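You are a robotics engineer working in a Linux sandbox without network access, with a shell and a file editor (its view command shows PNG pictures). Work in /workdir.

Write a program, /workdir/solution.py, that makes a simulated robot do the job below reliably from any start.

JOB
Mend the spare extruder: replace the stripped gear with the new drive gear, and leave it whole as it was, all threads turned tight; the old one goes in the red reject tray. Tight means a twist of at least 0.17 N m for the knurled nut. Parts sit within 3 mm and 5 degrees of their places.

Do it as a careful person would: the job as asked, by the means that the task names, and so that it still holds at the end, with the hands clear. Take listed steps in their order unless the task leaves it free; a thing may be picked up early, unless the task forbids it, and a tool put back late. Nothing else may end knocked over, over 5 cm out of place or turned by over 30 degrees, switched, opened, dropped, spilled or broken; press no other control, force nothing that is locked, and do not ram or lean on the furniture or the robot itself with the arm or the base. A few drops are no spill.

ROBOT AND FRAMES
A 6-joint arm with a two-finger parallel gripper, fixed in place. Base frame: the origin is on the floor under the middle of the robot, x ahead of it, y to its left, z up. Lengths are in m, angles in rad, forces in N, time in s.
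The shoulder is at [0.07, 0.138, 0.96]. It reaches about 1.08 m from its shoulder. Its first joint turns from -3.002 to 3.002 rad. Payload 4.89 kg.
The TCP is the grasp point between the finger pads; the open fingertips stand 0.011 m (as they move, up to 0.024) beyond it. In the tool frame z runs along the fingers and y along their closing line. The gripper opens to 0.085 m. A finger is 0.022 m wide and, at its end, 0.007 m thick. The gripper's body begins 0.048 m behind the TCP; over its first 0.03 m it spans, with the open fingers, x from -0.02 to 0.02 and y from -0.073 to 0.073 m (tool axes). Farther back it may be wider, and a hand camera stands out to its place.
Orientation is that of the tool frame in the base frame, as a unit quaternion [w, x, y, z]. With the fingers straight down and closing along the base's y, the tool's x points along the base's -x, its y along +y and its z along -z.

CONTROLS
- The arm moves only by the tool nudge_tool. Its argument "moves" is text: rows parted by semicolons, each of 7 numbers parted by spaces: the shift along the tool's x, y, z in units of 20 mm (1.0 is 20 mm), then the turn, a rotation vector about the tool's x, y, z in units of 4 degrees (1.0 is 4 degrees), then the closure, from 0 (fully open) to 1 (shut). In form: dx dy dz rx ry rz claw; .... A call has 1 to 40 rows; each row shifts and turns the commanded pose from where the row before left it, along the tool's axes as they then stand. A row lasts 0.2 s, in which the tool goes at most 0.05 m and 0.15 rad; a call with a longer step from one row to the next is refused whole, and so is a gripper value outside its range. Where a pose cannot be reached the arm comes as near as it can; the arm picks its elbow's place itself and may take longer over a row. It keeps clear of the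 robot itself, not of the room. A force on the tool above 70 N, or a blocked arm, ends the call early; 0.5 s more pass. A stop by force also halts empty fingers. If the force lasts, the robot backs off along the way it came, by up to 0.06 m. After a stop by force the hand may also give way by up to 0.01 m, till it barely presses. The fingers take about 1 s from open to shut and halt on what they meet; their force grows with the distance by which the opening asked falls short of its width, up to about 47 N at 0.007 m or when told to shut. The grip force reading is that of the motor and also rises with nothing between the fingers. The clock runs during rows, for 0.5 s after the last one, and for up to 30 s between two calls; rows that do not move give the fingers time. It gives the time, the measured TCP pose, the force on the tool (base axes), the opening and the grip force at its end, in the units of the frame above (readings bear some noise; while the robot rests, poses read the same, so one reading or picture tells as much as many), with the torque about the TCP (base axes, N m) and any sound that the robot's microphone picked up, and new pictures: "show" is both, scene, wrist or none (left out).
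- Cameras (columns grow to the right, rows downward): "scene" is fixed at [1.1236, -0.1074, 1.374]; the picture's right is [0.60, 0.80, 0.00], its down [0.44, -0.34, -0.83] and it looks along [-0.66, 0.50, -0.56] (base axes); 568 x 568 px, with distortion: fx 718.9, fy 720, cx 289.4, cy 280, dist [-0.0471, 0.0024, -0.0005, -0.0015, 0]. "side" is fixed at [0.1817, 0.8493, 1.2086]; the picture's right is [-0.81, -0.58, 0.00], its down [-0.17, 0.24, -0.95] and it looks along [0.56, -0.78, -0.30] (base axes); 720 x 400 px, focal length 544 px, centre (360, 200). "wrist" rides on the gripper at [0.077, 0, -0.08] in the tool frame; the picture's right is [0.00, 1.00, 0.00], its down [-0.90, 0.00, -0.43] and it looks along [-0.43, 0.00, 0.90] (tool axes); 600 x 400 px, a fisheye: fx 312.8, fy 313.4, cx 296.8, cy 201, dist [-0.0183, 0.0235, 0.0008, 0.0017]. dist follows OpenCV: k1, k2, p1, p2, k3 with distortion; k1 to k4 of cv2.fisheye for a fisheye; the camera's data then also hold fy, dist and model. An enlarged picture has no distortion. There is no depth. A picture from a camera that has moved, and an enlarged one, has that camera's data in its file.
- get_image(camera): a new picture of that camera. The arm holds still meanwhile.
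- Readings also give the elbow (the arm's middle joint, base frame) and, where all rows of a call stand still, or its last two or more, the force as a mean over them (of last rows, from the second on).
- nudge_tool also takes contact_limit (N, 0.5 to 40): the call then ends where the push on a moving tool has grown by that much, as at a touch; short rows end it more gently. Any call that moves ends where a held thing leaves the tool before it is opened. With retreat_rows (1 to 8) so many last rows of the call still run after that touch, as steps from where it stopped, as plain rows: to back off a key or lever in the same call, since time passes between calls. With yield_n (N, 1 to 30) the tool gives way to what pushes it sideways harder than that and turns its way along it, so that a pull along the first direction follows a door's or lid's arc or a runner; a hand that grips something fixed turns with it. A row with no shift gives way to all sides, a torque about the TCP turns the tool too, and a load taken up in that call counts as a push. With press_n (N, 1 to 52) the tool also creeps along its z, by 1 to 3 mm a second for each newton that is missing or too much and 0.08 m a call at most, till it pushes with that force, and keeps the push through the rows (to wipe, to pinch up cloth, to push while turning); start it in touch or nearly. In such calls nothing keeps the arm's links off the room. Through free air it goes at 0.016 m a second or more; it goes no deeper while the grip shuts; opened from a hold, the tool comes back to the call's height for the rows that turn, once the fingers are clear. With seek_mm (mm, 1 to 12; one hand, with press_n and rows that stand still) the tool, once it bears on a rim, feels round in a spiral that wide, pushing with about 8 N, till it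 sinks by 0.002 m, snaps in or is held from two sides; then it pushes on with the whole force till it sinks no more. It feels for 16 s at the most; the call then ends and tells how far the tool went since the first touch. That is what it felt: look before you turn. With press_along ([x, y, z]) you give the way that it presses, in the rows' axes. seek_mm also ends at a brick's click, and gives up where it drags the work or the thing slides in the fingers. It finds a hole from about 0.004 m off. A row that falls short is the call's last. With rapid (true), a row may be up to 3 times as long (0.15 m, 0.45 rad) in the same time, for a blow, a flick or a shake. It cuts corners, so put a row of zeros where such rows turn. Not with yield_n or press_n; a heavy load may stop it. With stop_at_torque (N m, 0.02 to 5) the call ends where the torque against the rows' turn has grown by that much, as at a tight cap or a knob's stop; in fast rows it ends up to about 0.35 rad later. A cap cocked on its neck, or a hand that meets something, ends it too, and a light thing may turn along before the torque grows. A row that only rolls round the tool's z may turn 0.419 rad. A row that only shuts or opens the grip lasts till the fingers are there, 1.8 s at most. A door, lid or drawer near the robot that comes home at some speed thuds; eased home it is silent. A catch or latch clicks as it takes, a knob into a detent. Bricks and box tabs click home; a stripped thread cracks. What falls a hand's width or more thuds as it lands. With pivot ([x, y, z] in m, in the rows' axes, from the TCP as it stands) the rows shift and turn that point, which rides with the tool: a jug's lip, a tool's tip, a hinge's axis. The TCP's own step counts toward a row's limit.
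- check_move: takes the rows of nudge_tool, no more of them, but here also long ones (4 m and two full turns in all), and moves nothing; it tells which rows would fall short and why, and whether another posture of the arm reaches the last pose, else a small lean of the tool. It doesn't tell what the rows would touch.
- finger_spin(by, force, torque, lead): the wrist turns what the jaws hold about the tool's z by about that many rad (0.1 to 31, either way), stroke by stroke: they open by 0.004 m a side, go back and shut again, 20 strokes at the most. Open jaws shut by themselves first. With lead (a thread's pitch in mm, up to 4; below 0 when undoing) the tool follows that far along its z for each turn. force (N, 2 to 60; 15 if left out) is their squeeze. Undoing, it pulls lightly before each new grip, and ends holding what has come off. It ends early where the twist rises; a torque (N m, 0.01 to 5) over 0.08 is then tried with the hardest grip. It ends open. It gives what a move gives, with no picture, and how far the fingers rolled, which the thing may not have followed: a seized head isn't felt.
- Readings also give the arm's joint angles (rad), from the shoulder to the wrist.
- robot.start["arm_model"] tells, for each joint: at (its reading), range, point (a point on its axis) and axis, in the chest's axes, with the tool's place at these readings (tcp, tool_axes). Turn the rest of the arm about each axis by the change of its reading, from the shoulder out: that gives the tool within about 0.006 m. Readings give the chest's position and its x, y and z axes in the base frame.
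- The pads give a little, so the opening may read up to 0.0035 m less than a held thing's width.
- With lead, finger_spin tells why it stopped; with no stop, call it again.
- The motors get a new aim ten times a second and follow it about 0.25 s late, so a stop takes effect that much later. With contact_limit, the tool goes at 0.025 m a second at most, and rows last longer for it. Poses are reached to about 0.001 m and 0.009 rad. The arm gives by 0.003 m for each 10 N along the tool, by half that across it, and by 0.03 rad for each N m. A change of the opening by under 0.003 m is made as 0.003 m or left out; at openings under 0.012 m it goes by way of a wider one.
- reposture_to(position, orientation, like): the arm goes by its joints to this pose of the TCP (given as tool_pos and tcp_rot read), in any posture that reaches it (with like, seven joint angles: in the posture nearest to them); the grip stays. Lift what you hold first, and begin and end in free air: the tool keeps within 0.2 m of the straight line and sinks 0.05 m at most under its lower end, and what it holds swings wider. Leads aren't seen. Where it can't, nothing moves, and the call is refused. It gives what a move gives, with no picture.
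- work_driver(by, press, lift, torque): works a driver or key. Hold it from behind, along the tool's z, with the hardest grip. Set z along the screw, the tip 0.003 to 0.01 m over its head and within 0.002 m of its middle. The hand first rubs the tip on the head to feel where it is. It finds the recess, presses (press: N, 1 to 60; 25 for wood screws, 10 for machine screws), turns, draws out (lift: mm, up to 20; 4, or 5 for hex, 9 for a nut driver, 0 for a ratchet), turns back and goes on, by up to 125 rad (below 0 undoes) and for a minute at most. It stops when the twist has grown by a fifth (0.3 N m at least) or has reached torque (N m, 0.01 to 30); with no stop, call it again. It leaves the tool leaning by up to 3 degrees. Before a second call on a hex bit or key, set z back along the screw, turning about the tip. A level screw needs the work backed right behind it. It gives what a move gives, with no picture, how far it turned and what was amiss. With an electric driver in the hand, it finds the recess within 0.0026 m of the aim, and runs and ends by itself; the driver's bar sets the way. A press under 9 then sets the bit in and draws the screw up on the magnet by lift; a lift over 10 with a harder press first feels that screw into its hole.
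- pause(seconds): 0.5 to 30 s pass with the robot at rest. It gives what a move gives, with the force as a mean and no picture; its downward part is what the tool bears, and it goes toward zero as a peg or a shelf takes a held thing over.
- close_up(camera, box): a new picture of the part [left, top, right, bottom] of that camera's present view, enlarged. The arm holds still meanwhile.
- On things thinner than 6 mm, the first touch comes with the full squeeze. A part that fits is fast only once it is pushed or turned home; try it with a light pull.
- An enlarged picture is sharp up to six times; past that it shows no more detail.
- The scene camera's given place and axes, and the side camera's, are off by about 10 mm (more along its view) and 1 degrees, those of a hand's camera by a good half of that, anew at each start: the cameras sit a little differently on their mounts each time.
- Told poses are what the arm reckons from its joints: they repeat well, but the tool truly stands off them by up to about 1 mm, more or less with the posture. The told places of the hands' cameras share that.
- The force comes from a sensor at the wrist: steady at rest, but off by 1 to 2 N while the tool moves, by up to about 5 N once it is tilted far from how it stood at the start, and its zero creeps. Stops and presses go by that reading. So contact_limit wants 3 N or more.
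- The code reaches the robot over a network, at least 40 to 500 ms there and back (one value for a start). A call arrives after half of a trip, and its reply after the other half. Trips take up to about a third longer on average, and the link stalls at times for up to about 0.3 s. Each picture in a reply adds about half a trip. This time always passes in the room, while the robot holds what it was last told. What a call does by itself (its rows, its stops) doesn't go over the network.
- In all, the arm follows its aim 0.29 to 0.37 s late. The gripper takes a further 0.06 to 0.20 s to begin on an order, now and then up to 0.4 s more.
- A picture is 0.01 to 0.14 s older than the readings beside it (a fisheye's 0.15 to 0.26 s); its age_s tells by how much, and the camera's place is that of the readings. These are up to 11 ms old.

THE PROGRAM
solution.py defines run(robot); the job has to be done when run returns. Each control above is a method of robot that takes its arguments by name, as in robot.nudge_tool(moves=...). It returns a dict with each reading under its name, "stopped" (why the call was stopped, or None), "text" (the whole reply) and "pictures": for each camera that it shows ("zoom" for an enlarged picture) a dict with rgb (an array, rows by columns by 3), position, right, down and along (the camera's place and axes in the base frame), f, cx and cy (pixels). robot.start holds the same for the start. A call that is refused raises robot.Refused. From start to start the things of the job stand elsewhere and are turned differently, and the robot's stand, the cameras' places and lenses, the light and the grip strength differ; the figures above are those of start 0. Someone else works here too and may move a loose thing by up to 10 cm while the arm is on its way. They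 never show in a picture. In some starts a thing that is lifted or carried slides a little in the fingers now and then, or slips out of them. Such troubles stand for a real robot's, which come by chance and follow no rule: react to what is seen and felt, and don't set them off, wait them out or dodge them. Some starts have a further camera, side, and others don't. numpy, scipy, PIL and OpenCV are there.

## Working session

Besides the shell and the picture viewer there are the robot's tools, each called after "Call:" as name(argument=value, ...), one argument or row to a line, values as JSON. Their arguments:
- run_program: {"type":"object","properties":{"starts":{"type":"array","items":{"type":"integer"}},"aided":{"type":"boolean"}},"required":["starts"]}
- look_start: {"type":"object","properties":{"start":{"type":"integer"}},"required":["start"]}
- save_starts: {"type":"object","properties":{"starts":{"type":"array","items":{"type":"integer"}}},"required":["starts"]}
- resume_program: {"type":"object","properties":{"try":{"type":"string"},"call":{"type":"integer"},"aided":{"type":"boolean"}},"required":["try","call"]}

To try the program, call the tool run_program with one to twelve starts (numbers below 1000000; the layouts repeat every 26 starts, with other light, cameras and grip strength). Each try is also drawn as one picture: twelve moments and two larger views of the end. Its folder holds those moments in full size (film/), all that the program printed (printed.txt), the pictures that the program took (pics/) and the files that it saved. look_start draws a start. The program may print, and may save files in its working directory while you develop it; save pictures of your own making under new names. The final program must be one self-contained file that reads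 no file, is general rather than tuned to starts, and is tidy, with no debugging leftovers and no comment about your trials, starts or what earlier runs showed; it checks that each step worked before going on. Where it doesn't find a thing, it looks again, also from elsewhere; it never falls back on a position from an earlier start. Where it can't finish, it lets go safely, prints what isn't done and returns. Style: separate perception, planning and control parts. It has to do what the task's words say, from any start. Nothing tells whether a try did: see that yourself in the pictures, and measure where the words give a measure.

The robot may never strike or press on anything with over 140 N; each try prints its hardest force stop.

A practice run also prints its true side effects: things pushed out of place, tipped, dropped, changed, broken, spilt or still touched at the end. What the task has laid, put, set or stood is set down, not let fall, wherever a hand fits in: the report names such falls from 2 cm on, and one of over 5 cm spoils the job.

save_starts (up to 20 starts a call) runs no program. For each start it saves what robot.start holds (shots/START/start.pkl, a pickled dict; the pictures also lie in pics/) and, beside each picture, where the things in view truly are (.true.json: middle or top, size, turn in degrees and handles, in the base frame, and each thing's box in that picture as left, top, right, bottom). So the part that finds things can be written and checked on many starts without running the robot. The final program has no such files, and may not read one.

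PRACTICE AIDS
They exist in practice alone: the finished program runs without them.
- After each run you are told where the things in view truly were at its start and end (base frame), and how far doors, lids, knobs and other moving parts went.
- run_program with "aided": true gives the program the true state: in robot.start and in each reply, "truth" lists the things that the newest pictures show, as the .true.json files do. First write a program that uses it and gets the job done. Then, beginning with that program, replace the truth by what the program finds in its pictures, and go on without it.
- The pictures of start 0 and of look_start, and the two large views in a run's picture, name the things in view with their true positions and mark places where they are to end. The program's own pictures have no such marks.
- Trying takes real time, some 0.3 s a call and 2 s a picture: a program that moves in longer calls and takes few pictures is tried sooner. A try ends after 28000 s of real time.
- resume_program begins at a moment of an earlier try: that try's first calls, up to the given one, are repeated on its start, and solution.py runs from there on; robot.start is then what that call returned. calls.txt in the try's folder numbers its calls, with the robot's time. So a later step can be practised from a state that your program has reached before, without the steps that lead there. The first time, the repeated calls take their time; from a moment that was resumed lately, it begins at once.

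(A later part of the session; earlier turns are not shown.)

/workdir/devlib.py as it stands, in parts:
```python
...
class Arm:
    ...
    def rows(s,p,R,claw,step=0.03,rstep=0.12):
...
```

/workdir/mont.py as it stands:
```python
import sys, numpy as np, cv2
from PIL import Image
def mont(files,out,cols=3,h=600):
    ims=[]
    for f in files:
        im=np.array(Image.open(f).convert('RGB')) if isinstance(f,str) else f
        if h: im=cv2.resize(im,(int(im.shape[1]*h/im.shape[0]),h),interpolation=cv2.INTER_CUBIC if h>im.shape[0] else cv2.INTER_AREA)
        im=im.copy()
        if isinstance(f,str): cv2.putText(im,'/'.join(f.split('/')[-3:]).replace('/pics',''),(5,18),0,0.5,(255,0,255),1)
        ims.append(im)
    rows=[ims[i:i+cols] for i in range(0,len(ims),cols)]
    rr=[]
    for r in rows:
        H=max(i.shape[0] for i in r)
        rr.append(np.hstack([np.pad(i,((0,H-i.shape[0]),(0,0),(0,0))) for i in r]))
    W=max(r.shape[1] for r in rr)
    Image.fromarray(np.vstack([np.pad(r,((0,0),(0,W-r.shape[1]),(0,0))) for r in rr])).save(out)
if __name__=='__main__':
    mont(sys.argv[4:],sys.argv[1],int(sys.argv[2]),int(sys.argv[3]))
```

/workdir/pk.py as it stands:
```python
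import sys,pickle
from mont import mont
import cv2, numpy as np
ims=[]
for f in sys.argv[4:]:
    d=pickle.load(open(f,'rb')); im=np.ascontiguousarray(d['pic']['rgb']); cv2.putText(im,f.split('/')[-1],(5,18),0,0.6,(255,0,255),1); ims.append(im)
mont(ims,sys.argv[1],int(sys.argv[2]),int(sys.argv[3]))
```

Call:
run_program(
  starts=[9],
  aided=true,
)

```text
start 9: the program crashed; ended at 164 s after 72 calls; force stops 0; side effects: ex cover is still touched; picture: runs/013_start9/film.png
truly, at the start (base frame, m): spare extruder middle [0.741, 0.209, 0.868], turned -47.0 degrees; motor pinion middle [0.719, 0.238, 0.889], turned -29.0 degrees; new drive gear middle [0.813, 0.406, 0.839], turned 114.0 degrees; gear cover middle [0.743, 0.211, 0.91], turned -47.0 degrees; knurled nut middle [0.703, 0.256, 0.916], turned -47.0 degrees; knurled nut middle [0.784, 0.167, 0.916], turned -47.0 degrees; stripped gear middle [0.743, 0.211, 0.89], turned -47.0 degrees; red reject tray top [0.569, 0.322, 0.824], turned -45.0 degrees; spray bottle trigger middle [0.667, 0.596, 1.0], turned to -0.0 degrees (shut 0.0, open 20.0); red reject tray middle [0.569, 0.322, 0.832], turned -45.0 degrees; alcohol spray bottle middle [0.693, 0.58, 0.932], turned -31.0 degrees; sanding block middle [0.506, 0.711, 0.835], turned 67.0 degrees; sponge middle [0.601, 0.651, 0.836]
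truly, at the end (base frame, m): spare extruder middle [0.738, 0.197, 0.868], turned -56.0 degrees; motor pinion middle [0.721, 0.228, 0.889], turned -38.0 degrees; new drive gear middle [0.813, 0.406, 0.839], turned 114.0 degrees; gear cover middle [0.741, 0.199, 0.91], turned -56.0 degrees; knurled nut middle [0.707, 0.249, 0.916], turned -56.0 degrees; knurled nut middle [0.774, 0.149, 0.916], turned -62.0 degrees; stripped gear middle [0.741, 0.199, 0.89], turned -56.0 degrees; red reject tray top [0.569, 0.322, 0.824], turned -45.0 degrees; parts board middle [0.76, 0.415, 0.829], turned -37.0 degrees; red reject tray middle [0.569, 0.322, 0.832], turned -45.0 degrees; printer plug middle [0.932, 0.423, 0.867], turned -45.0 degrees; lamp plug middle [1.013, 0.342, 0.867], turned -45.0 degrees; dryer plug middle [0.851, 0.504, 0.867], turned -45.0 degrees; lamp head middle [1.099, 0.095, 0.977], turned to -0.0 degrees (shut 0.0, open 60.0); alcohol spray bottle middle [0.693, 0.58, 0.932], turned -31.0 degrees; spray bottle trigger middle [0.667, 0.596, 1.0], turned to -0.0 degrees (shut 0.0, open 20.0)
truly, parts that move: spray bottle trigger turns from 0 (shut) to 20 (open) degrees: -0 at the start, -0 to -0 on the way, -0 at the end; lamp head turns from 0 (shut) to 60 (open) degrees: -0 at the start, -0 to -0 on the way, -0 at the end; lamp neck turns from 0 (shut) to 50 (open) degrees: -0.1 at the start, -0.1 to -0.1 on the way, -0.1 at the end
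, -2.0, 18.1] T [-0.38, -0.11, -0.08] w 0.0352 2.8 None t 135.8
grip t 137.4 p [0.7666, 0.1807, 0.9464] F [-4.59, -6.34, 20.77] T [-0.22, -0.16, -0.14] w 0.0 25.7 j -3.056  []
turn0 t 138.4 p [0.7666, 0.1808, 0.9463] F [-3.2, -7.5, 21.6] T [-0.24, -0.18, -0.13] w 0.0 25.1 j -3.056  []
back t 143.1 p [0.7672, 0.1835, 0.9411] F [2.0, -0.2, 9.6] T [-0.19, -0.06, 0.13] w 0.0328 1.0 j 0.086  []
grip t 144.7 p [0.7666, 0.1864, 0.9427] F [0.21, 4.22, 12.52] T [0.22, 0.12, -0.05] w 0.0 27.0 j 0.093  []
turn1 t 147.7 p [0.7673, 0.1856, 0.9429] F [0.98, 4.33, 11.65] T [0.13, 0.02, -0.07] w 0.0 28.0 j -3.053  []
back t 151.9 p [0.7679, 0.1836, 0.9413] F [2.5, 0.1, 9.0] T [-0.19, 0.01, 0.13] w 0.0324 0.7 j 0.086  []
grip t 153.5 p [0.7674, 0.1863, 0.9427] F [0.49, 3.87, 12.12] T [0.24, 0.14, -0.05] w 0.0 24.1 j 0.089  []
turn2 t 156.5 p [0.7676, 0.1857, 0.9428] F [1.61, 5.49, 11.76] T [0.15, -0.01, -0.07] w 0.0 24.5 j -3.051  []
back t 160.7 p [0.7679, 0.1839, 0.9415] F [2.7, 0.1, 8.6] T [-0.16, -0.15, 0.12] w 0.0324 1.4 j 0.082  []
grip t 162.3 p [0.7679, 0.1862, 0.9427] F [1.64, 2.8, 9.94] T [0.18, 0.09, -0.03] w 0.0 24.2 j 0.087  []
STOP stopped in row 3: the held thing left the tool; the commanded pose is now the measured one
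Traceback (most recent call last):
  File "solution.py", line 38, in run
    unscrew(a,robot,n[1-k],0.9395)
    ~~~~~~~^^^^^^^^^^^^^^^^^^^^^^^
  File "solution.py", line 11, in unscrew
    o=a.send(roll(-180,1)+dz(0.5,1)+still(1,2)); st('turn%d'%k,o); a.p[2]+=0.0005
  File "/workdir/devlib.py", line 28, in send
    if 'contact_limit' not in k and 'stop_at_torque' not in k: raise RuntimeError(s.last['text'])
                                                               ^^^^^^^^^^^^^^^^^^^^^^^^^^^^^^^^^^
RuntimeError: time_s: 164.2
tool_pos: [0.7665, 0.1848, 0.9428]
tcp_rot: [-0.002, -0.426, 0.905, -0.01]
ft_force: [0.2, 0.4, 1.4]
torque: [0.02, 0.0, 0.0]
gripper_width: 0.0
finger_force: 25.4
joint angles: [0.077, 0.616, 0.0, 1.272, 1.89, 1.59, -0.803]
elbow: [0.304, 0.0259, 1.3071]
joints allow a turn about the tool's z of: [3.84, -2.094]
chest position: [0.0, -0.0002, 0.9602]
chest axes: [[1.0, 0.0, 0.0], [0.0, 1.0, 0.0], [0.0, 0.0, 1.0]]
stopped in row 3: the held thing left the tool; the commanded pose is now the measured one
```

```bash
mkdir -p /workdir/src && cd /workdir && cat > hand0.py <<'E'
import re, pickle
from dataclasses import dataclass, field, replace
import numpy as np
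from scipy.spatial.transform import Rotation
DEG=np.pi/180
UP=np.array([0,0,1.])
class Trouble(Exception): pass
class Dropped(Trouble): pass
def rot(v): return Rotation.from_rotvec(np.array(v,float)).as_matrix()
def rotvec(R): return Rotation.from_matrix(R).as_rotvec()
FLIP=np.diag([-1.,1,-1])
@dataclass(frozen=True)
class ToolPose:
    p: np.ndarray
    yaw: float
    lean: np.ndarray = field(default_factory=lambda: np.zeros(3))
    @property
    def R(self): return rot(self.lean)@rot(UP*self.yaw)@FLIP
    @staticmethod
    def of(p,R,near_yaw):
        axis=np.cross(-UP,R[:,2]); s=np.linalg.norm(axis)
        lean=axis*np.arctan2(s,-R[2,2])/max(s,1e-12)
        flat=rot(lean).T@R@FLIP
        yaw=np.arctan2(flat[1,0],flat[0,0])
        return ToolPose(np.array(p,float),near_yaw+(yaw-near_yaw+np.pi)%(2*np.pi)-np.pi,lean)
    def moved(self,shift=0,turn=0): return ToolPose(self.p+shift,self.yaw+turn,self.lean)
    def blend(self,o,t): return ToolPose(self.p+t*(o.p-self.p),self.yaw+t*(o.yaw-self.yaw),self.lean+t*(o.lean-self.lean))
def T(p,deg,lean=(0,0,0)): return ToolPose(np.array(p,float),deg*DEG,np.array(lean,float))
class Hand:
    def __init__(s,robot):
        s.robot=robot; s.reading=robot.start; s.claw=0.; s.rows=[]; s.aim=s.pose
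    @property
    def pose(s):
        w,x,y,z=s.reading['tcp_rot']; j=s.reading['joint angles']
        return ToolPose.of(s.reading['tool_pos'],Rotation.from_quat([x,y,z,w]).as_matrix(),j[0]-j[-1])
    @property
    def force(s): return np.array(s.reading.get('mean force',s.reading['ft_force']))
    @property
    def width(s): return s.reading['gripper_width']
    def _row(s,b):
        a=s.aim; s.rows.append((a,b,[*(a.R.T@(b.p-a.p)/0.02),*(rotvec(a.R.T@b.R)/(4*DEG)),s.claw])); s.aim=b
    def to(s,goal,step=0.03,turn=None):
        a=s.aim; d=np.linalg.norm(goal.p-a.p); tilt=np.linalg.norm(goal.lean-a.lean)
        turn=turn or (0.41 if d<1e-9 and tilt<1e-9 and not a.lean.any() else 0.14)
        n=int(np.ceil(max(d/step,(abs(goal.yaw-a.yaw)+tilt)/turn,1e-6)))
        for i in range(1,n+1): s._row(a.blend(goal,i/n))
        return s
    def by(s,shift=0,roll=0,**k): return s.to(s.aim.moved(np.array(shift,float),roll),**k)
    def grip(s,claw): s.claw=claw; s._row(s.aim); return s
    def wait(s,n=1):
        for _ in range(n): s._row(s.aim)
        return s
    def run(s,tag=None,**opt):
        rows,s.rows=s.rows,[]
        for i in range(0,len(rows),40):
            part=rows[i:i+40]
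            s.reading=s.robot.nudge_tool(moves='; '.join(' '.join('%.5f'%v for v in r[2]) for r in part),**opt)
            why=s.reading['stopped']
            if tag is not None or why:
                o=s.reading; P=s.pose
                print(tag,'t',o['time_s'],'p',o['tool_pos'],'e',np.round((P.p-s.aim.p)*1e3,1),'yaw %.1f'%(P.yaw/DEG),'eyaw %.1f'%((P.yaw-s.aim.yaw)/DEG),'lean',np.round(P.lean[:2],3),'F',s.force,'T',o['torque'],'w',s.width,o['finger_force'],why or '',[l for l in o['text'].split('\n') if 'sound' in l or 'heard' in l] or '')
            if why:
                if 'on the row' in why:
                    a,b,_=part[int(re.search(r'row (\d+)',why).group(1))-1]; d=b.p-a.p
                    s.aim=a.blend(b,(s.pose.p-a.p)@d/max(d@d,1e-12))
                else: s.aim=s.pose
                if 'left the tool' in why: raise Dropped(why)
                if not opt.keys()&{'contact_limit','stop_at_torque'}: raise Trouble(why)
                return True
        return False
    def settle(s,goal,tag=None):
        s.to(goal).wait().run(tag)
        for i in range(3):
            e=goal.p-s.pose.p
            if np.abs(e).max()>0.003 or abs(goal.yaw-s.pose.yaw)>0.05: raise Trouble('not arrived %s'%e)
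            if np.abs(e).max()<0.0004: break
            s.by(e*0.6).wait().run(tag)
CAM_P=np.array([0.077,0,-0.0803]); CAM_R=np.array([[0,1,0],[-0.9026,0,-0.4305],[-0.4305,0,0.9026]]).T
def zoom(h,c,rad,tag=None):
    P=h.pose; cp=P.p+P.R@CAM_P; cR=P.R@CAM_R
    v=cR.T@(np.array(c)-cp); r=np.hypot(v[0],v[1]); th=np.arctan2(r,v[2])
    u=np.array([296.8,201])+313*th*v[:2]/max(r,1e-9); k=max(50,313*np.arctan(rad/np.linalg.norm(v)))
    k=min(k,199); u=np.clip(u,[k,k],[600-k,400-k])
    z=h.robot.close_up(camera='wrist',box=[int(u[0]-k),int(u[1]-k),int(u[0]+k),int(u[1]+k)])
    if tag: pickle.dump(dict(pic=z['pictures']['zoom'],tool={k:h.reading[k] for k in('tool_pos','tcp_rot','gripper_width','joint angles')},truth=z.get('truth')),open(tag+'.pkl','wb'))
    return z
def shot(h,tag,cam='wrist'):
    o=h.robot.get_image(camera=cam); pickle.dump(dict(pic=o['pictures'][cam],tool={k:h.reading[k] for k in('tool_pos','tcp_rot','gripper_width','joint angles')},truth=o.get('truth')),open(tag+'.pkl','wb')); return o
def tru(o,names=('knurled nut','gear cover','spare extruder','stripped gear','new drive gear','motor pinion')):
    for t in o.get('truth',[]):
        if t['name'] in names: print('   ',t['name'],t['centre'],t['yaw'],t['tilt'],t['foot_top_z'])
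E
cat > disasm2.py <<'E'
import sys; sys.path.insert(0,'/workdir')
from hand0 import *
Y=-47
def unscrew(h,n,ztcp):
    h.claw=0.6
    h.to(T(n+[0,0,0.06],Y)).run()
    h.settle(T([*n[:2],ztcp],Y),'at')
    h.grip(0.8).run('grip')
    for k in range(16):
        p0=h.pose.p
        h.by(0,np.pi).by(UP*0.0005).wait(2).run('turn%d'%k)
        z=h.pose.p[2]; e=(h.pose.p-p0)*[1,1,0]
        if k>=10:
            h.by(UP*0.0025).wait(3).run('pull')
            if h.pose.p[2]-z>0.0014: break
            h.by(-UP*0.0025)
        h.grip(0.62).by(UP*0.005).by(0,-np.pi).by(-UP*0.005+0.4*e).grip(0.8).run('grip')
    h.by(UP*0.015).run('lift',contact_limit=5)
def setdown(h,P,z,claw,yaw):
    h.to(ToolPose(np.array([*h.aim.p[:2],0.97]),h.aim.yaw)).to(T([*P,0.97],yaw)).to(T([*P,z+0.006],yaw)).wait().run('over')
    h.to(T([*P,z-0.006],yaw),step=0.001).run('down',contact_limit=4)
    h.grip(claw).by(UP*0.03).wait(2).run('up')
def run(robot):
    h=Hand(robot)
    Tr=robot.start['truth']
    n=[np.array(t['centre']) for t in Tr if t['name']=='knurled nut']
    c=(n[0]+n[1])/2; c[2]=0.909
    h.to(T(c+[0,0,0.2],Y)).run()
    for k,P in enumerate([(0.85,0.06),(0.88,0.11)]):
        unscrew(h,n[1-k],0.9395)
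        zoom(h,h.aim.p-[0,0,0.027],0.025,'nut_held%d'%k)
        setdown(h,P,0.82+0.0065+0.0242,0.5,45)
        zoom(h,[*P,0.827],0.025,'nut_table%d'%k)
        h.to(T([*P,0.97],45)).run()
    h.to(T(c+[0,0,0.08],Y)).wait(2).run(); zoom(h,c,0.085,'cover0')
    h.settle(T([*c[:2],0.903+0.0238],Y),'at')
    h.grip(1).wait().run('grip')
    zoom(h,c,0.085,'cover_held0')
    h.by(UP*0.025).run('lift',contact_limit=5)
    zoom(h,c+[0,0,0.025],0.085,'cover_held1')
    setdown(h,(0.85,0.25),0.821+0.0238,0.5,Y)
    zoom(h,[0.85,0.25,0.827],0.085,'cover_table0')
    h.claw=0; h.to(T([0.85,0.25,0.97],Y)).run()
    c[2]=0.889
    def views(c,H,name):
        for i,(th,off) in enumerate([(Y,0),(Y+90,0),(Y+180,0),(Y+90,0.05)]):
            h.to(T(c+[off*np.cos(np.radians(th)),off*np.sin(np.radians(th)),H],th)).wait(2).run(); zoom(h,c,0.085,name+'%d'%i); zoom(h,c,0.05,name+'z%d'%i)
    views(c,0.07,'open')
    h.claw=0.6; h.to(T(c+[0,0,0.07],Y+90)).run()
    h.settle(T([*c[:2],0.891+0.0246],Y+90),'at')
    h.grip(1).wait().run('grip')
    h.by(UP*0.035).run('lift',contact_limit=5)
    zoom(h,h.aim.p-[0,0,0.025],0.04,'old_held0')
    setdown(h,(0.569,0.322),0.824+0.011+0.0246,0.6,Y+90)
    h.claw=0; h.to(T([0.569,0.322,0.97],Y+90)).wait(2).run()
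    zoom(h,[0.569,0.322,0.83],0.085,'tray0')
    c[2]=0.88
    views(c,0.08,'bare')
    g=np.array([0.813,0.406,0.838])
    h.to(T([*h.aim.p[:2],0.97],45)).to(T([*g[:2],0.97],45))
    for i,(th,H,off) in enumerate([(0,0.07,0),(90,0.07,0),(45,0.07,0.03)]):
        h.to(T(g+[off*np.cos(np.radians(th)),off*np.sin(np.radians(th)),H],th)).wait(2).run(); zoom(h,g,0.04,'new%d'%i)
    h.to(T([*g[:2],0.9],45)).run('end')
E
cp disasm2.py solution.py
```

```text
(no output)
```

Call:
run_program(
  starts=[9],
  aided=true,
)

```text
start 9: the program ran to its end; ended at 316 s after 133 calls; force stops 0; side effects: none; picture: runs/014_start9/film.png
truly, at the start (base frame, m): spare extruder middle [0.741, 0.209, 0.868], turned -47.0 degrees; motor pinion middle [0.719, 0.238, 0.889], turned -29.0 degrees; new drive gear middle [0.813, 0.406, 0.839], turned 114.0 degrees; gear cover middle [0.743, 0.211, 0.91], turned -47.0 degrees; knurled nut middle [0.703, 0.256, 0.916], turned -47.0 degrees; knurled nut middle [0.784, 0.167, 0.916], turned -47.0 degrees; stripped gear middle [0.743, 0.211, 0.89], turned -47.0 degrees; red reject tray top [0.569, 0.322, 0.824], turned -45.0 degrees; spray bottle trigger middle [0.667, 0.596, 1.0], turned to -0.0 degrees (shut 0.0, open 20.0); red reject tray middle [0.569, 0.322, 0.832], turned -45.0 degrees; alcohol spray bottle middle [0.693, 0.58, 0.932], turned -31.0 degrees; sanding block middle [0.506, 0.711, 0.835], turned 67.0 degrees; sponge middle [0.601, 0.651, 0.836]
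truly, at the end (base frame, m): spare extruder middle [0.741, 0.209, 0.868], turned -47.0 degrees; motor pinion middle [0.719, 0.238, 0.889], turned -29.0 degrees; new drive gear middle [0.813, 0.406, 0.839], turned 114.0 degrees; gear cover middle [0.85, 0.25, 0.828], turned -47.0 degrees; knurled nut middle [0.88, 0.111, 0.827], turned -135.0 degrees; knurled nut middle [0.849, 0.061, 0.827], turned 43.0 degrees; stripped gear middle [0.568, 0.322, 0.834], turned -48.0 degrees; red reject tray top [0.569, 0.322, 0.824], turned -45.0 degrees; parts board middle [0.76, 0.415, 0.829], turned -37.0 degrees; dryer plug middle [0.851, 0.504, 0.867], turned -45.0 degrees; printer plug middle [0.932, 0.423, 0.867], turned -45.0 degrees; alcohol spray bottle middle [0.693, 0.58, 0.932], turned -31.0 degrees; lamp plug middle [1.013, 0.342, 0.867], turned -45.0 degrees; spray bottle trigger middle [0.667, 0.596, 1.0], turned to -0.0 degrees (shut 0.0, open 20.0); red reject tray middle [0.569, 0.322, 0.832], turned -45.0 degrees; filament curl middle [0.707, 0.672, 0.827], turned 35.0 degrees
truly, parts that move: spray bottle trigger turns from 0 (shut) to 20 (open) degrees: -0 at the start, -0 to -0 on the way, -0 at the end; lamp head turns from 0 (shut) to 60 (open) degrees: -0 at the start, -0 to -0 on the way, -0 at the end
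03 0.003] F [-0.41 -0.23  0.5 ] T [0.04, -0.01, -0.01] w 0.0428 0.0  
at t 250.1 p [0.7433, 0.2119, 0.9268] e [-0.2  0.4 -0. ] yaw -47.0 eyaw -0.0 lean [-0.     0.004] F [-0.4  0.   0.9] T [0.0, -0.05, 0.01] w 0.0428 0.0  
grip t 251.9 p [0.7431, 0.2118, 0.927] e [-0.4  0.3  0.2] yaw -47.0 eyaw -0.0 lean [-0.002  0.005] F [-0.8  -0.33  1.12] T [0.0, 0.02, 0.01] w 0.028 33.8  
lift t 253.8 p [0.7432, 0.2121, 0.952] e [-0.3  0.6  0.2] yaw -47.0 eyaw -0.0 lean [-0.     0.004] F [-0.1 -0.3 -0.4] T [0.05, -0.01, -0.01] w 0.028 33.5  
over t 256.8 p [0.85, 0.2502, 0.8508] e [0.  0.2 0. ] yaw -47.0 eyaw -0.0 lean [ 0. -0.] F [0.  0.1 0.5] T [-0.01, 0.01, 0.01] w 0.028 33.8  
down t 259.7 p [0.8499, 0.2501, 0.8451] e [-0.1  0.1  6.3] yaw -47.0 eyaw -0.0 lean [0.001 0.002] F [-0.1 -0.1  1.4] T [0.06, 0.0, 0.0] w 0.028 33.8 stopped in row 12: the force on the tool changed by as much as was asked; the commanded pose now lies on the row's line, as far along as the tool got 
up t 261.9 p [0.85, 0.2502, 0.8749] e [ 0.   0.2 -0.2] yaw -47.0 eyaw -0.0 lean [0.001 0.002] F [-0.31  0.    0.17] T [0.02, -0.03, -0.01] w 0.0424 0.0  
at t 277.7 p [0.7431, 0.2118, 0.9153] e [-0.4  0.3 -0.3] yaw 42.8 eyaw -0.2 lean [-0.001  0.004] F [-0.2 -0.3  1.1] T [0.05, -0.02, 0.01] w 0.034 0.0  
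at t 278.9 p [0.7434, 0.2118, 0.9155] e [-0.3  0.5 -0.3] yaw 42.8 eyaw -0.2 lean [0.001 0.003] F [-0.4 -0.4  1.1] T [0.06, -0.04, 0.01] w 0.034 0.1  
grip t 280.7 p [0.7434, 0.2117, 0.9155] e [-0.3  0.4 -0.3] yaw 42.8 eyaw -0.2 lean [0.001 0.003] F [-0.14 -0.49  1.27] T [0.03, -0.08, 0.02] w 0.018 33.8  
lift t 282.9 p [0.7432, 0.2117, 0.9505] e [-0.5  0.4 -0.3] yaw 42.8 eyaw -0.2 lean [-0.001  0.004] F [-0.4 -0.2  0.2] T [0.03, -0.06, 0.01] w 0.018 34.0  
over t 286.4 p [0.5687, 0.3224, 0.8655] e [-0.3  0.4 -0.1] yaw 42.8 eyaw -0.2 lean [0.001 0.003] F [-0.5 -0.2  0.8] T [0.02, -0.06, 0.0] w 0.018 33.6  
down t 289.2 p [0.5685, 0.3224, 0.8594] e [-0.5  0.4  5.8] yaw 42.8 eyaw -0.2 lean [0.001 0.003] F [-0.3 -0.1  1.5] T [0.05, -0.07, 0.01] w 0.018 33.9 stopped in row 11: the force on the tool changed by as much as was asked; the commanded pose now lies on the row's line, as far along as the tool got 
up t 291.4 p [0.5683, 0.3224, 0.8894] e [-0.7  0.4 -0. ] yaw 42.8 eyaw -0.2 lean [0.001 0.003] F [-0.76  0.03  0.29] T [0.0, -0.07, 0.0] w 0.034 0.1  
end t 315.6 p [0.8128, 0.4055, 0.9008] e [-0.2 -0.5  0.8] yaw 45.0 eyaw 0.0 lean [-0.001  0.002] F [-0.4  0.   1. ] T [0.0, -0.04, 0.0] w 0.0848 0.1
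```

```bash
cd /workdir && R=runs/014_start9; cut -c1-170 $R/printed.txt | head -50; python3 pk.py v/a.png 3 600 $R/{nut_held0,nut_table0,cover0,cover_held1,cover_table0,old_held0}.pkl;  python3 pk.py v/b.png 3 600 $R/{openz1,openz3,bare0,barez0,barez2,barez3}.pkl; python3 pk.py v/c.png 3 600 $R/{new0,new1,new2,tray0,bare1,bare3}.pkl
```

```text
at t 7.0 p [0.7839, 0.1677, 0.939] e [-0.1  0.7 -0.5] yaw -46.9 eyaw 0.1 lean [-0.001 -0.002] F [-0.1  0.   0.5] T [0.01, -0.01, 0.01] w 0.0344 0.0  
at t 8.2 p [0.7839, 0.1677, 0.9391] e [-0.2  1.1 -0.7] yaw -46.9 eyaw 0.1 lean [-0.001 -0.002] F [ 0.  -0.6  0.4] T [0.08, 0.0, 0.0] w 0.0344 0.1  
at t 9.3 p [0.7841, 0.1665, 0.9393] e [-0.   0.3 -0.7] yaw -46.9 eyaw 0.1 lean [-0.001 -0.002] F [ 0.1 -0.1  0.4] T [0.0, 0.01, 0.01] w 0.0344 0.1  
at t 10.5 p [0.784, 0.1665, 0.9402] e [-0.1  0.   0. ] yaw -46.9 eyaw 0.1 lean [-0.001 -0.002] F [-0.2 -0.2  0.3] T [0.02, -0.02, 0.0] w 0.0344 0.2  
grip t 12.6 p [0.784, 0.1672, 0.9403] e [-0.1  0.7  0.1] yaw -46.9 eyaw 0.1 lean [-0.001 -0.002] F [-0.39 -0.45  1.39] T [-0.05, 0.01, 0.0] w 0.024 32.9  
turn0 t 15.6 p [0.7843, 0.167, 0.9408] e [0.2 0.5 0.1] yaw 132.9 eyaw -0.1 lean [0.002 0.004] F [0.27 0.08 3.32] T [-0.04, 0.0, -0.02] w 0.024 32.9  
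grip t 20.7 p [0.7841, 0.167, 0.9406] e [-0.1  0.6 -0.1] yaw -46.8 eyaw 0.2 lean [-0.003 -0.003] F [-0.3  0.1  0.4] T [-0.01, -0.03, 0.01] w 0.024 33.0  
turn1 t 23.7 p [0.7838, 0.1672, 0.9411] e [-0.4  0.8 -0.1] yaw 133.1 eyaw 0.1 lean [ 0. -0.] F [-0.09 -0.05  0.64] T [0.01, 0.0, 0.0] w 0.024 32.7  
grip t 28.6 p [0.7839, 0.1674, 0.9407] e [-0.2  0.9 -0.5] yaw -46.9 eyaw 0.1 lean [-0.002  0.001] F [-0.5  0.   0.2] T [0.0, -0.07, 0.01] w 0.024 32.6  
turn2 t 31.6 p [0.7841, 0.1671, 0.9412] e [ 0.   0.6 -0.5] yaw 132.9 eyaw -0.1 lean [ 0.002 -0.001] F [-0.07 -0.02  0.45] T [-0.01, -0.03, 0.01] w 0.024 32.8  
grip t 36.5 p [0.7842, 0.1669, 0.9417] e [0.1 0.6 0. ] yaw -46.9 eyaw 0.1 lean [ 0. -0.] F [ 0.  -0.1  0.1] T [0.02, 0.02, 0.01] w 0.024 32.9  
turn3 t 39.5 p [0.784, 0.1672, 0.9422] e [-0.1  0.9  0. ] yaw 132.9 eyaw -0.1 lean [ 0. -0.] F [-0.33  0.1   0.56] T [-0.07, -0.03, 0.01] w 0.024 33.1  
grip t 44.4 p [0.784, 0.1672, 0.942] e [-0.1  0.7 -0.2] yaw -46.9 eyaw 0.1 lean [-0.003 -0.001] F [-0.6  0.   0.5] T [0.03, -0.08, 0.01] w 0.024 32.7  
turn4 t 47.4 p [0.7839, 0.167, 0.9424] e [-0.2  0.5 -0.3] yaw 133.0 eyaw -0.0 lean [ 0.002 -0.001] F [-0.1  -0.05  0.39] T [-0.01, -0.02, 0.0] w 0.024 32.2  
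grip t 52.3 p [0.7839, 0.167, 0.9424] e [-0.1  0.6 -0.3] yaw -46.9 eyaw 0.1 lean [-0.001 -0.002] F [-0.5  0.   0.6] T [0.01, -0.05, 0.01] w 0.024 33.1  
turn5 t 55.3 p [0.7838, 0.1672, 0.9429] e [-0.2  0.8 -0.3] yaw 133.1 eyaw 0.1 lean [0.001 0.002] F [-0.53  0.13  0.52] T [-0.03, -0.06, -0.02] w 0.024 32.7  
grip t 60.2 p [0.7839, 0.1672, 0.9428] e [-0.1  0.7 -0.4] yaw -46.8 eyaw 0.2 lean [-0.003 -0.001] F [-0.5  0.1  0.9] T [0.0, -0.09, 0.02] w 0.024 32.9  
turn6 t 63.2 p [0.7839, 0.1668, 0.9434] e [-0.1  0.3 -0.3] yaw 132.9 eyaw -0.1 lean [0.003 0.001] F [-0.37 -0.27  0.59] T [0.03, -0.03, -0.01] w 0.024 32.6  
grip t 68.1 p [0.7839, 0.1668, 0.9434] e [-0.1  0.5 -0.3] yaw -46.9 eyaw 0.1 lean [ 0. -0.] F [-0.3 -0.2  0.4] T [0.03, -0.03, 0.01] w 0.024 32.9  
turn7 t 71.1 p [0.7838, 0.1669, 0.9439] e [-0.2  0.6 -0.3] yaw 133.0 eyaw -0.0 lean [0.001 0.002] F [-0.49 -0.23  0.61] T [0.03, -0.06, -0.01] w 0.024 32.4  
grip t 76.0 p [0.7842, 0.1669, 0.9438] e [ 0.3  0.6 -0.4] yaw -47.2 eyaw -0.2 lean [-0.004  0.002] F [0.  0.1 0.7] T [0.0, -0.02, 0.03] w 0.024 32.6  
turn8 t 78.9 p [0.7841, 0.1667, 0.9443] e [ 0.2  0.4 -0.4] yaw 132.8 eyaw -0.2 lean [0.004 0.   ] F [-0.16 -0.26  0.94] T [0.0, -0.06, -0.01] w 0.024 32.8  
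grip t 84.2 p [0.7841, 0.1669, 0.9442] e [ 0.2  0.6 -0.5] yaw -46.9 eyaw 0.1 lean [-0.001  0.003] F [-0.3 -0.2  0.6] T [0.04, -0.05, 0.02] w 0.024 33.0  
turn9 t 87.2 p [0.7838, 0.1666, 0.945] e [-0.1  0.3 -0.2] yaw 133.0 eyaw -0.0 lean [ 0.003 -0.003] F [-0.1  -0.21  0.87] T [0.08, -0.09, 0.01] w 0.024 32.3  
grip t 92.1 p [0.7838, 0.1667, 0.9447] e [ 0.   0.6 -0.5] yaw -46.8 eyaw 0.2 lean [ 0.    -0.004] F [0.1 0.  0.2] T [0.02, 0.01, -0.01] w 0.024 32.7  
turn10 t 95.1 p [0.7837, 0.1668, 0.9452] e [-0.1  0.7 -0.5] yaw 132.8 eyaw -0.2 lean [-0.001  0.003] F [-0.31 -0.12  0.68] T [0.05, -0.05, 0.0] w 0.024 32.8  
pull t 96.7 p [0.7838, 0.1668, 0.9452] e [ 0.   0.7 -3. ] yaw 132.8 eyaw -0.2 lean [-0.001  0.003] F [-0.24 -0.24 -4.68] T [0.03, -0.02, 0.0] w 0.024 32.2  
grip t 101.8 p [0.7838, 0.1671, 0.9461] e [0.1 0.9 0.4] yaw -46.8 eyaw 0.2 lean [-0.003 -0.001] F [-0.6  0.1  0.5] T [-0.01, -0.09, 0.0] w 0.024 33.3  
turn11 t 104.8 p [0.784, 0.1666, 0.9466] e [0.3 0.4 0.4] yaw 133.3 eyaw 0.3 lean [ 0.006 -0.002] F [ 3.02 -0.38  1.08] T [0.01, -0.12, -0.01] w 0.024 32.7  
pull t 106.4 p [0.784, 0.1666, 0.9466] e [ 0.3  0.4 -2.1] yaw 133.3 eyaw 0.3 lean [ 0.003 -0.003] F [ 3.6  -0.34 -3.09] T [0.03, -0.17, -0.02] w 0.024 32.2  
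grip t 111.5 p [0.7839, 0.1668, 0.9462] e [0.1 0.8 0. ] yaw -46.8 eyaw 0.2 lean [-0.003 -0.001] F [-0.2  0.1  0.9] T [0.03, -0.06, 0.01] w 0.024 33.0  
turn12 t 114.5 p [0.7839, 0.1669, 0.9463] e [ 0.1  0.9 -0.4] yaw 133.0 eyaw -0.0 lean [0.002 0.006] F [-0.41 -0.12  0.73] T [0.01, -0.06, 0.0] w 0.024 32.8  
pull t 116.1 p [0.7838, 0.1669, 0.9488] e [-0.   0.9 -0.4] yaw 133.0 eyaw -0.0 lean [0.002 0.006] F [-0.37 -0.04  0.1 ] T [0.0, -0.06, 0.01] w 0.024 32.9  
lift t 117.5 p [0.7832, 0.1669, 0.9635] e [-0.6  0.9 -0.7] yaw 133.0 eyaw -0.0 lean [0.002 0.006] F [-0.3 -0.2 -0.1] T [0.03, -0.01, 0.0] w 0.024 33.1  
over t 121.8 p [0.8493, 0.0609, 0.8564] e [-0.7  0.9 -0.3] yaw 45.2 eyaw 0.2 lean [0.001 0.003] F [-0.4  0.2  0.6] T [-0.02, -0.04, 0.01] w 0.024 33.2  
down t 124.5 p [0.8494, 0.061, 0.851] e [-0.6  1.   6.3] yaw 45.2 eyaw 0.2 lean [-0.001  0.002] F [-0.1 -0.4  1.3] T [0.06, -0.04, 0.01] w 0.024 32.7 stopped in row 11: t
up t 126.8 p [0.8496, 0.0609, 0.881] e [-0.4  0.9  0. ] yaw 45.2 eyaw 0.2 lean [-0.001  0.002] F [-0.53  0.11  0.28] T [-0.03, -0.04, 0.0] w 0.0428 0.1  
at t 132.9 p [0.7031, 0.2569, 0.9394] e [ 0.1  0.9 -0.1] yaw -47.0 eyaw -0.0 lean [ 0. -0.] F [-0.3  0.   0.9] T [0.02, -0.02, 0.02] w 0.0336 0.0  
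at t 134.1 p [0.7031, 0.2569, 0.9394] e [ 0.2  1.4 -0.2] yaw -47.0 eyaw -0.0 lean [-0.001 -0.002] F [-0.3  0.1  1. ] T [-0.02, -0.02, 0.03] w 0.0336 0.1  
at t 135.3 p [0.7028, 0.2558, 0.9397] e [-0.1  0.9  0.1] yaw -47.0 eyaw -0.0 lean [ 0. -0.] F [-0.4  0.2  0.7] T [-0.02, -0.04, 0.02] w 0.0336 0.0  
grip t 137.4 p [0.7025, 0.2555, 0.9397] e [-0.4  0.6  0.1] yaw -47.0 eyaw -0.0 lean [ 0. -0.] F [-0.82 -0.33  0.95] T [-0.05, 0.0, 0.01] w 0.024 32.6  
turn0 t 140.3 p [0.7027, 0.2553, 0.9402] e [-0.2  0.4  0.1] yaw 132.8 eyaw -0.2 lean [0.001 0.002] F [0.05 0.44 0.58] T [-0.04, -0.11, 0.01] w 0.024 33.1  
grip t 145.4 p [0.7023, 0.2555, 0.9402] e [-0.7  0.7  0.1] yaw -47.0 eyaw -0.0 lean [0.003 0.003] F [-0.2 -0.2  0.1] T [0.01, 0.01, -0.01] w 0.024 33.1  
turn1 t 148.4 p [0.7028, 0.2551, 0.9407] e [-0.2  0.3  0.1] yaw 133.2 eyaw 0.2 lean [-0.005 -0.002] F [-0.5  -2.86  0.46] T [0.03, -0.08, -0.01] w 0.024 32.8  
grip t 153.5 p [0.7027, 0.2551, 0.9407] e [-0.5  0.4  0.1] yaw -47.1 eyaw -0.1 lean [0.001 0.002] F [-0.7 -0.2  0.8] T [0.03, -0.08, 0.01] w 0.024 32.6  
turn2 t 156.5 p [0.7025, 0.2555, 0.9415] e [-0.7  0.8  0.4] yaw 132.9 eyaw -0.1 lean [ 0.002 -0.001] F [-0.81  0.    0.48] T [0.0, -0.03, 0.01] w 0.024 31.7  
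grip t 161.4 p [0.7025, 0.2554, 0.9416] e [-0.6  0.6  0.5] yaw -47.1 eyaw -0.1 lean [ 0. -0.] F [-0.5  0.   0.3] T [-0.02, -0.05, 0.02] w 0.024 32.4  
turn3 t 164.4 p [0.7027, 0.2552, 0.9419] e [-0.4  0.4  0.3] yaw 133.0 eyaw -0.0 lean [ 0. -0.] F [-0.11  0.21  0.67] T [0.01, -0.03, 0.02] w 0.024 32.7  
grip t 169.7 p [0.7028, 0.2552, 0.9421] e [-0.4  0.4  0.5] yaw -46.9 eyaw 0.1 lean [-0.006  0.002] F [-0.3  0.4  0.4] T [-0.06, -0.04, 0.01] w 0.024 32.8  
turn4 t 172.7 p [0.7024, 0.2553, 0.9426] e [-0.8  0.5  0.5] yaw 133.1 eyaw 0.1 lean [ 0.003 -0.003] F [-0.35 -0.08  0.94] T [-0.05, -0.07, -0.01] w 0.024 32.9  
```

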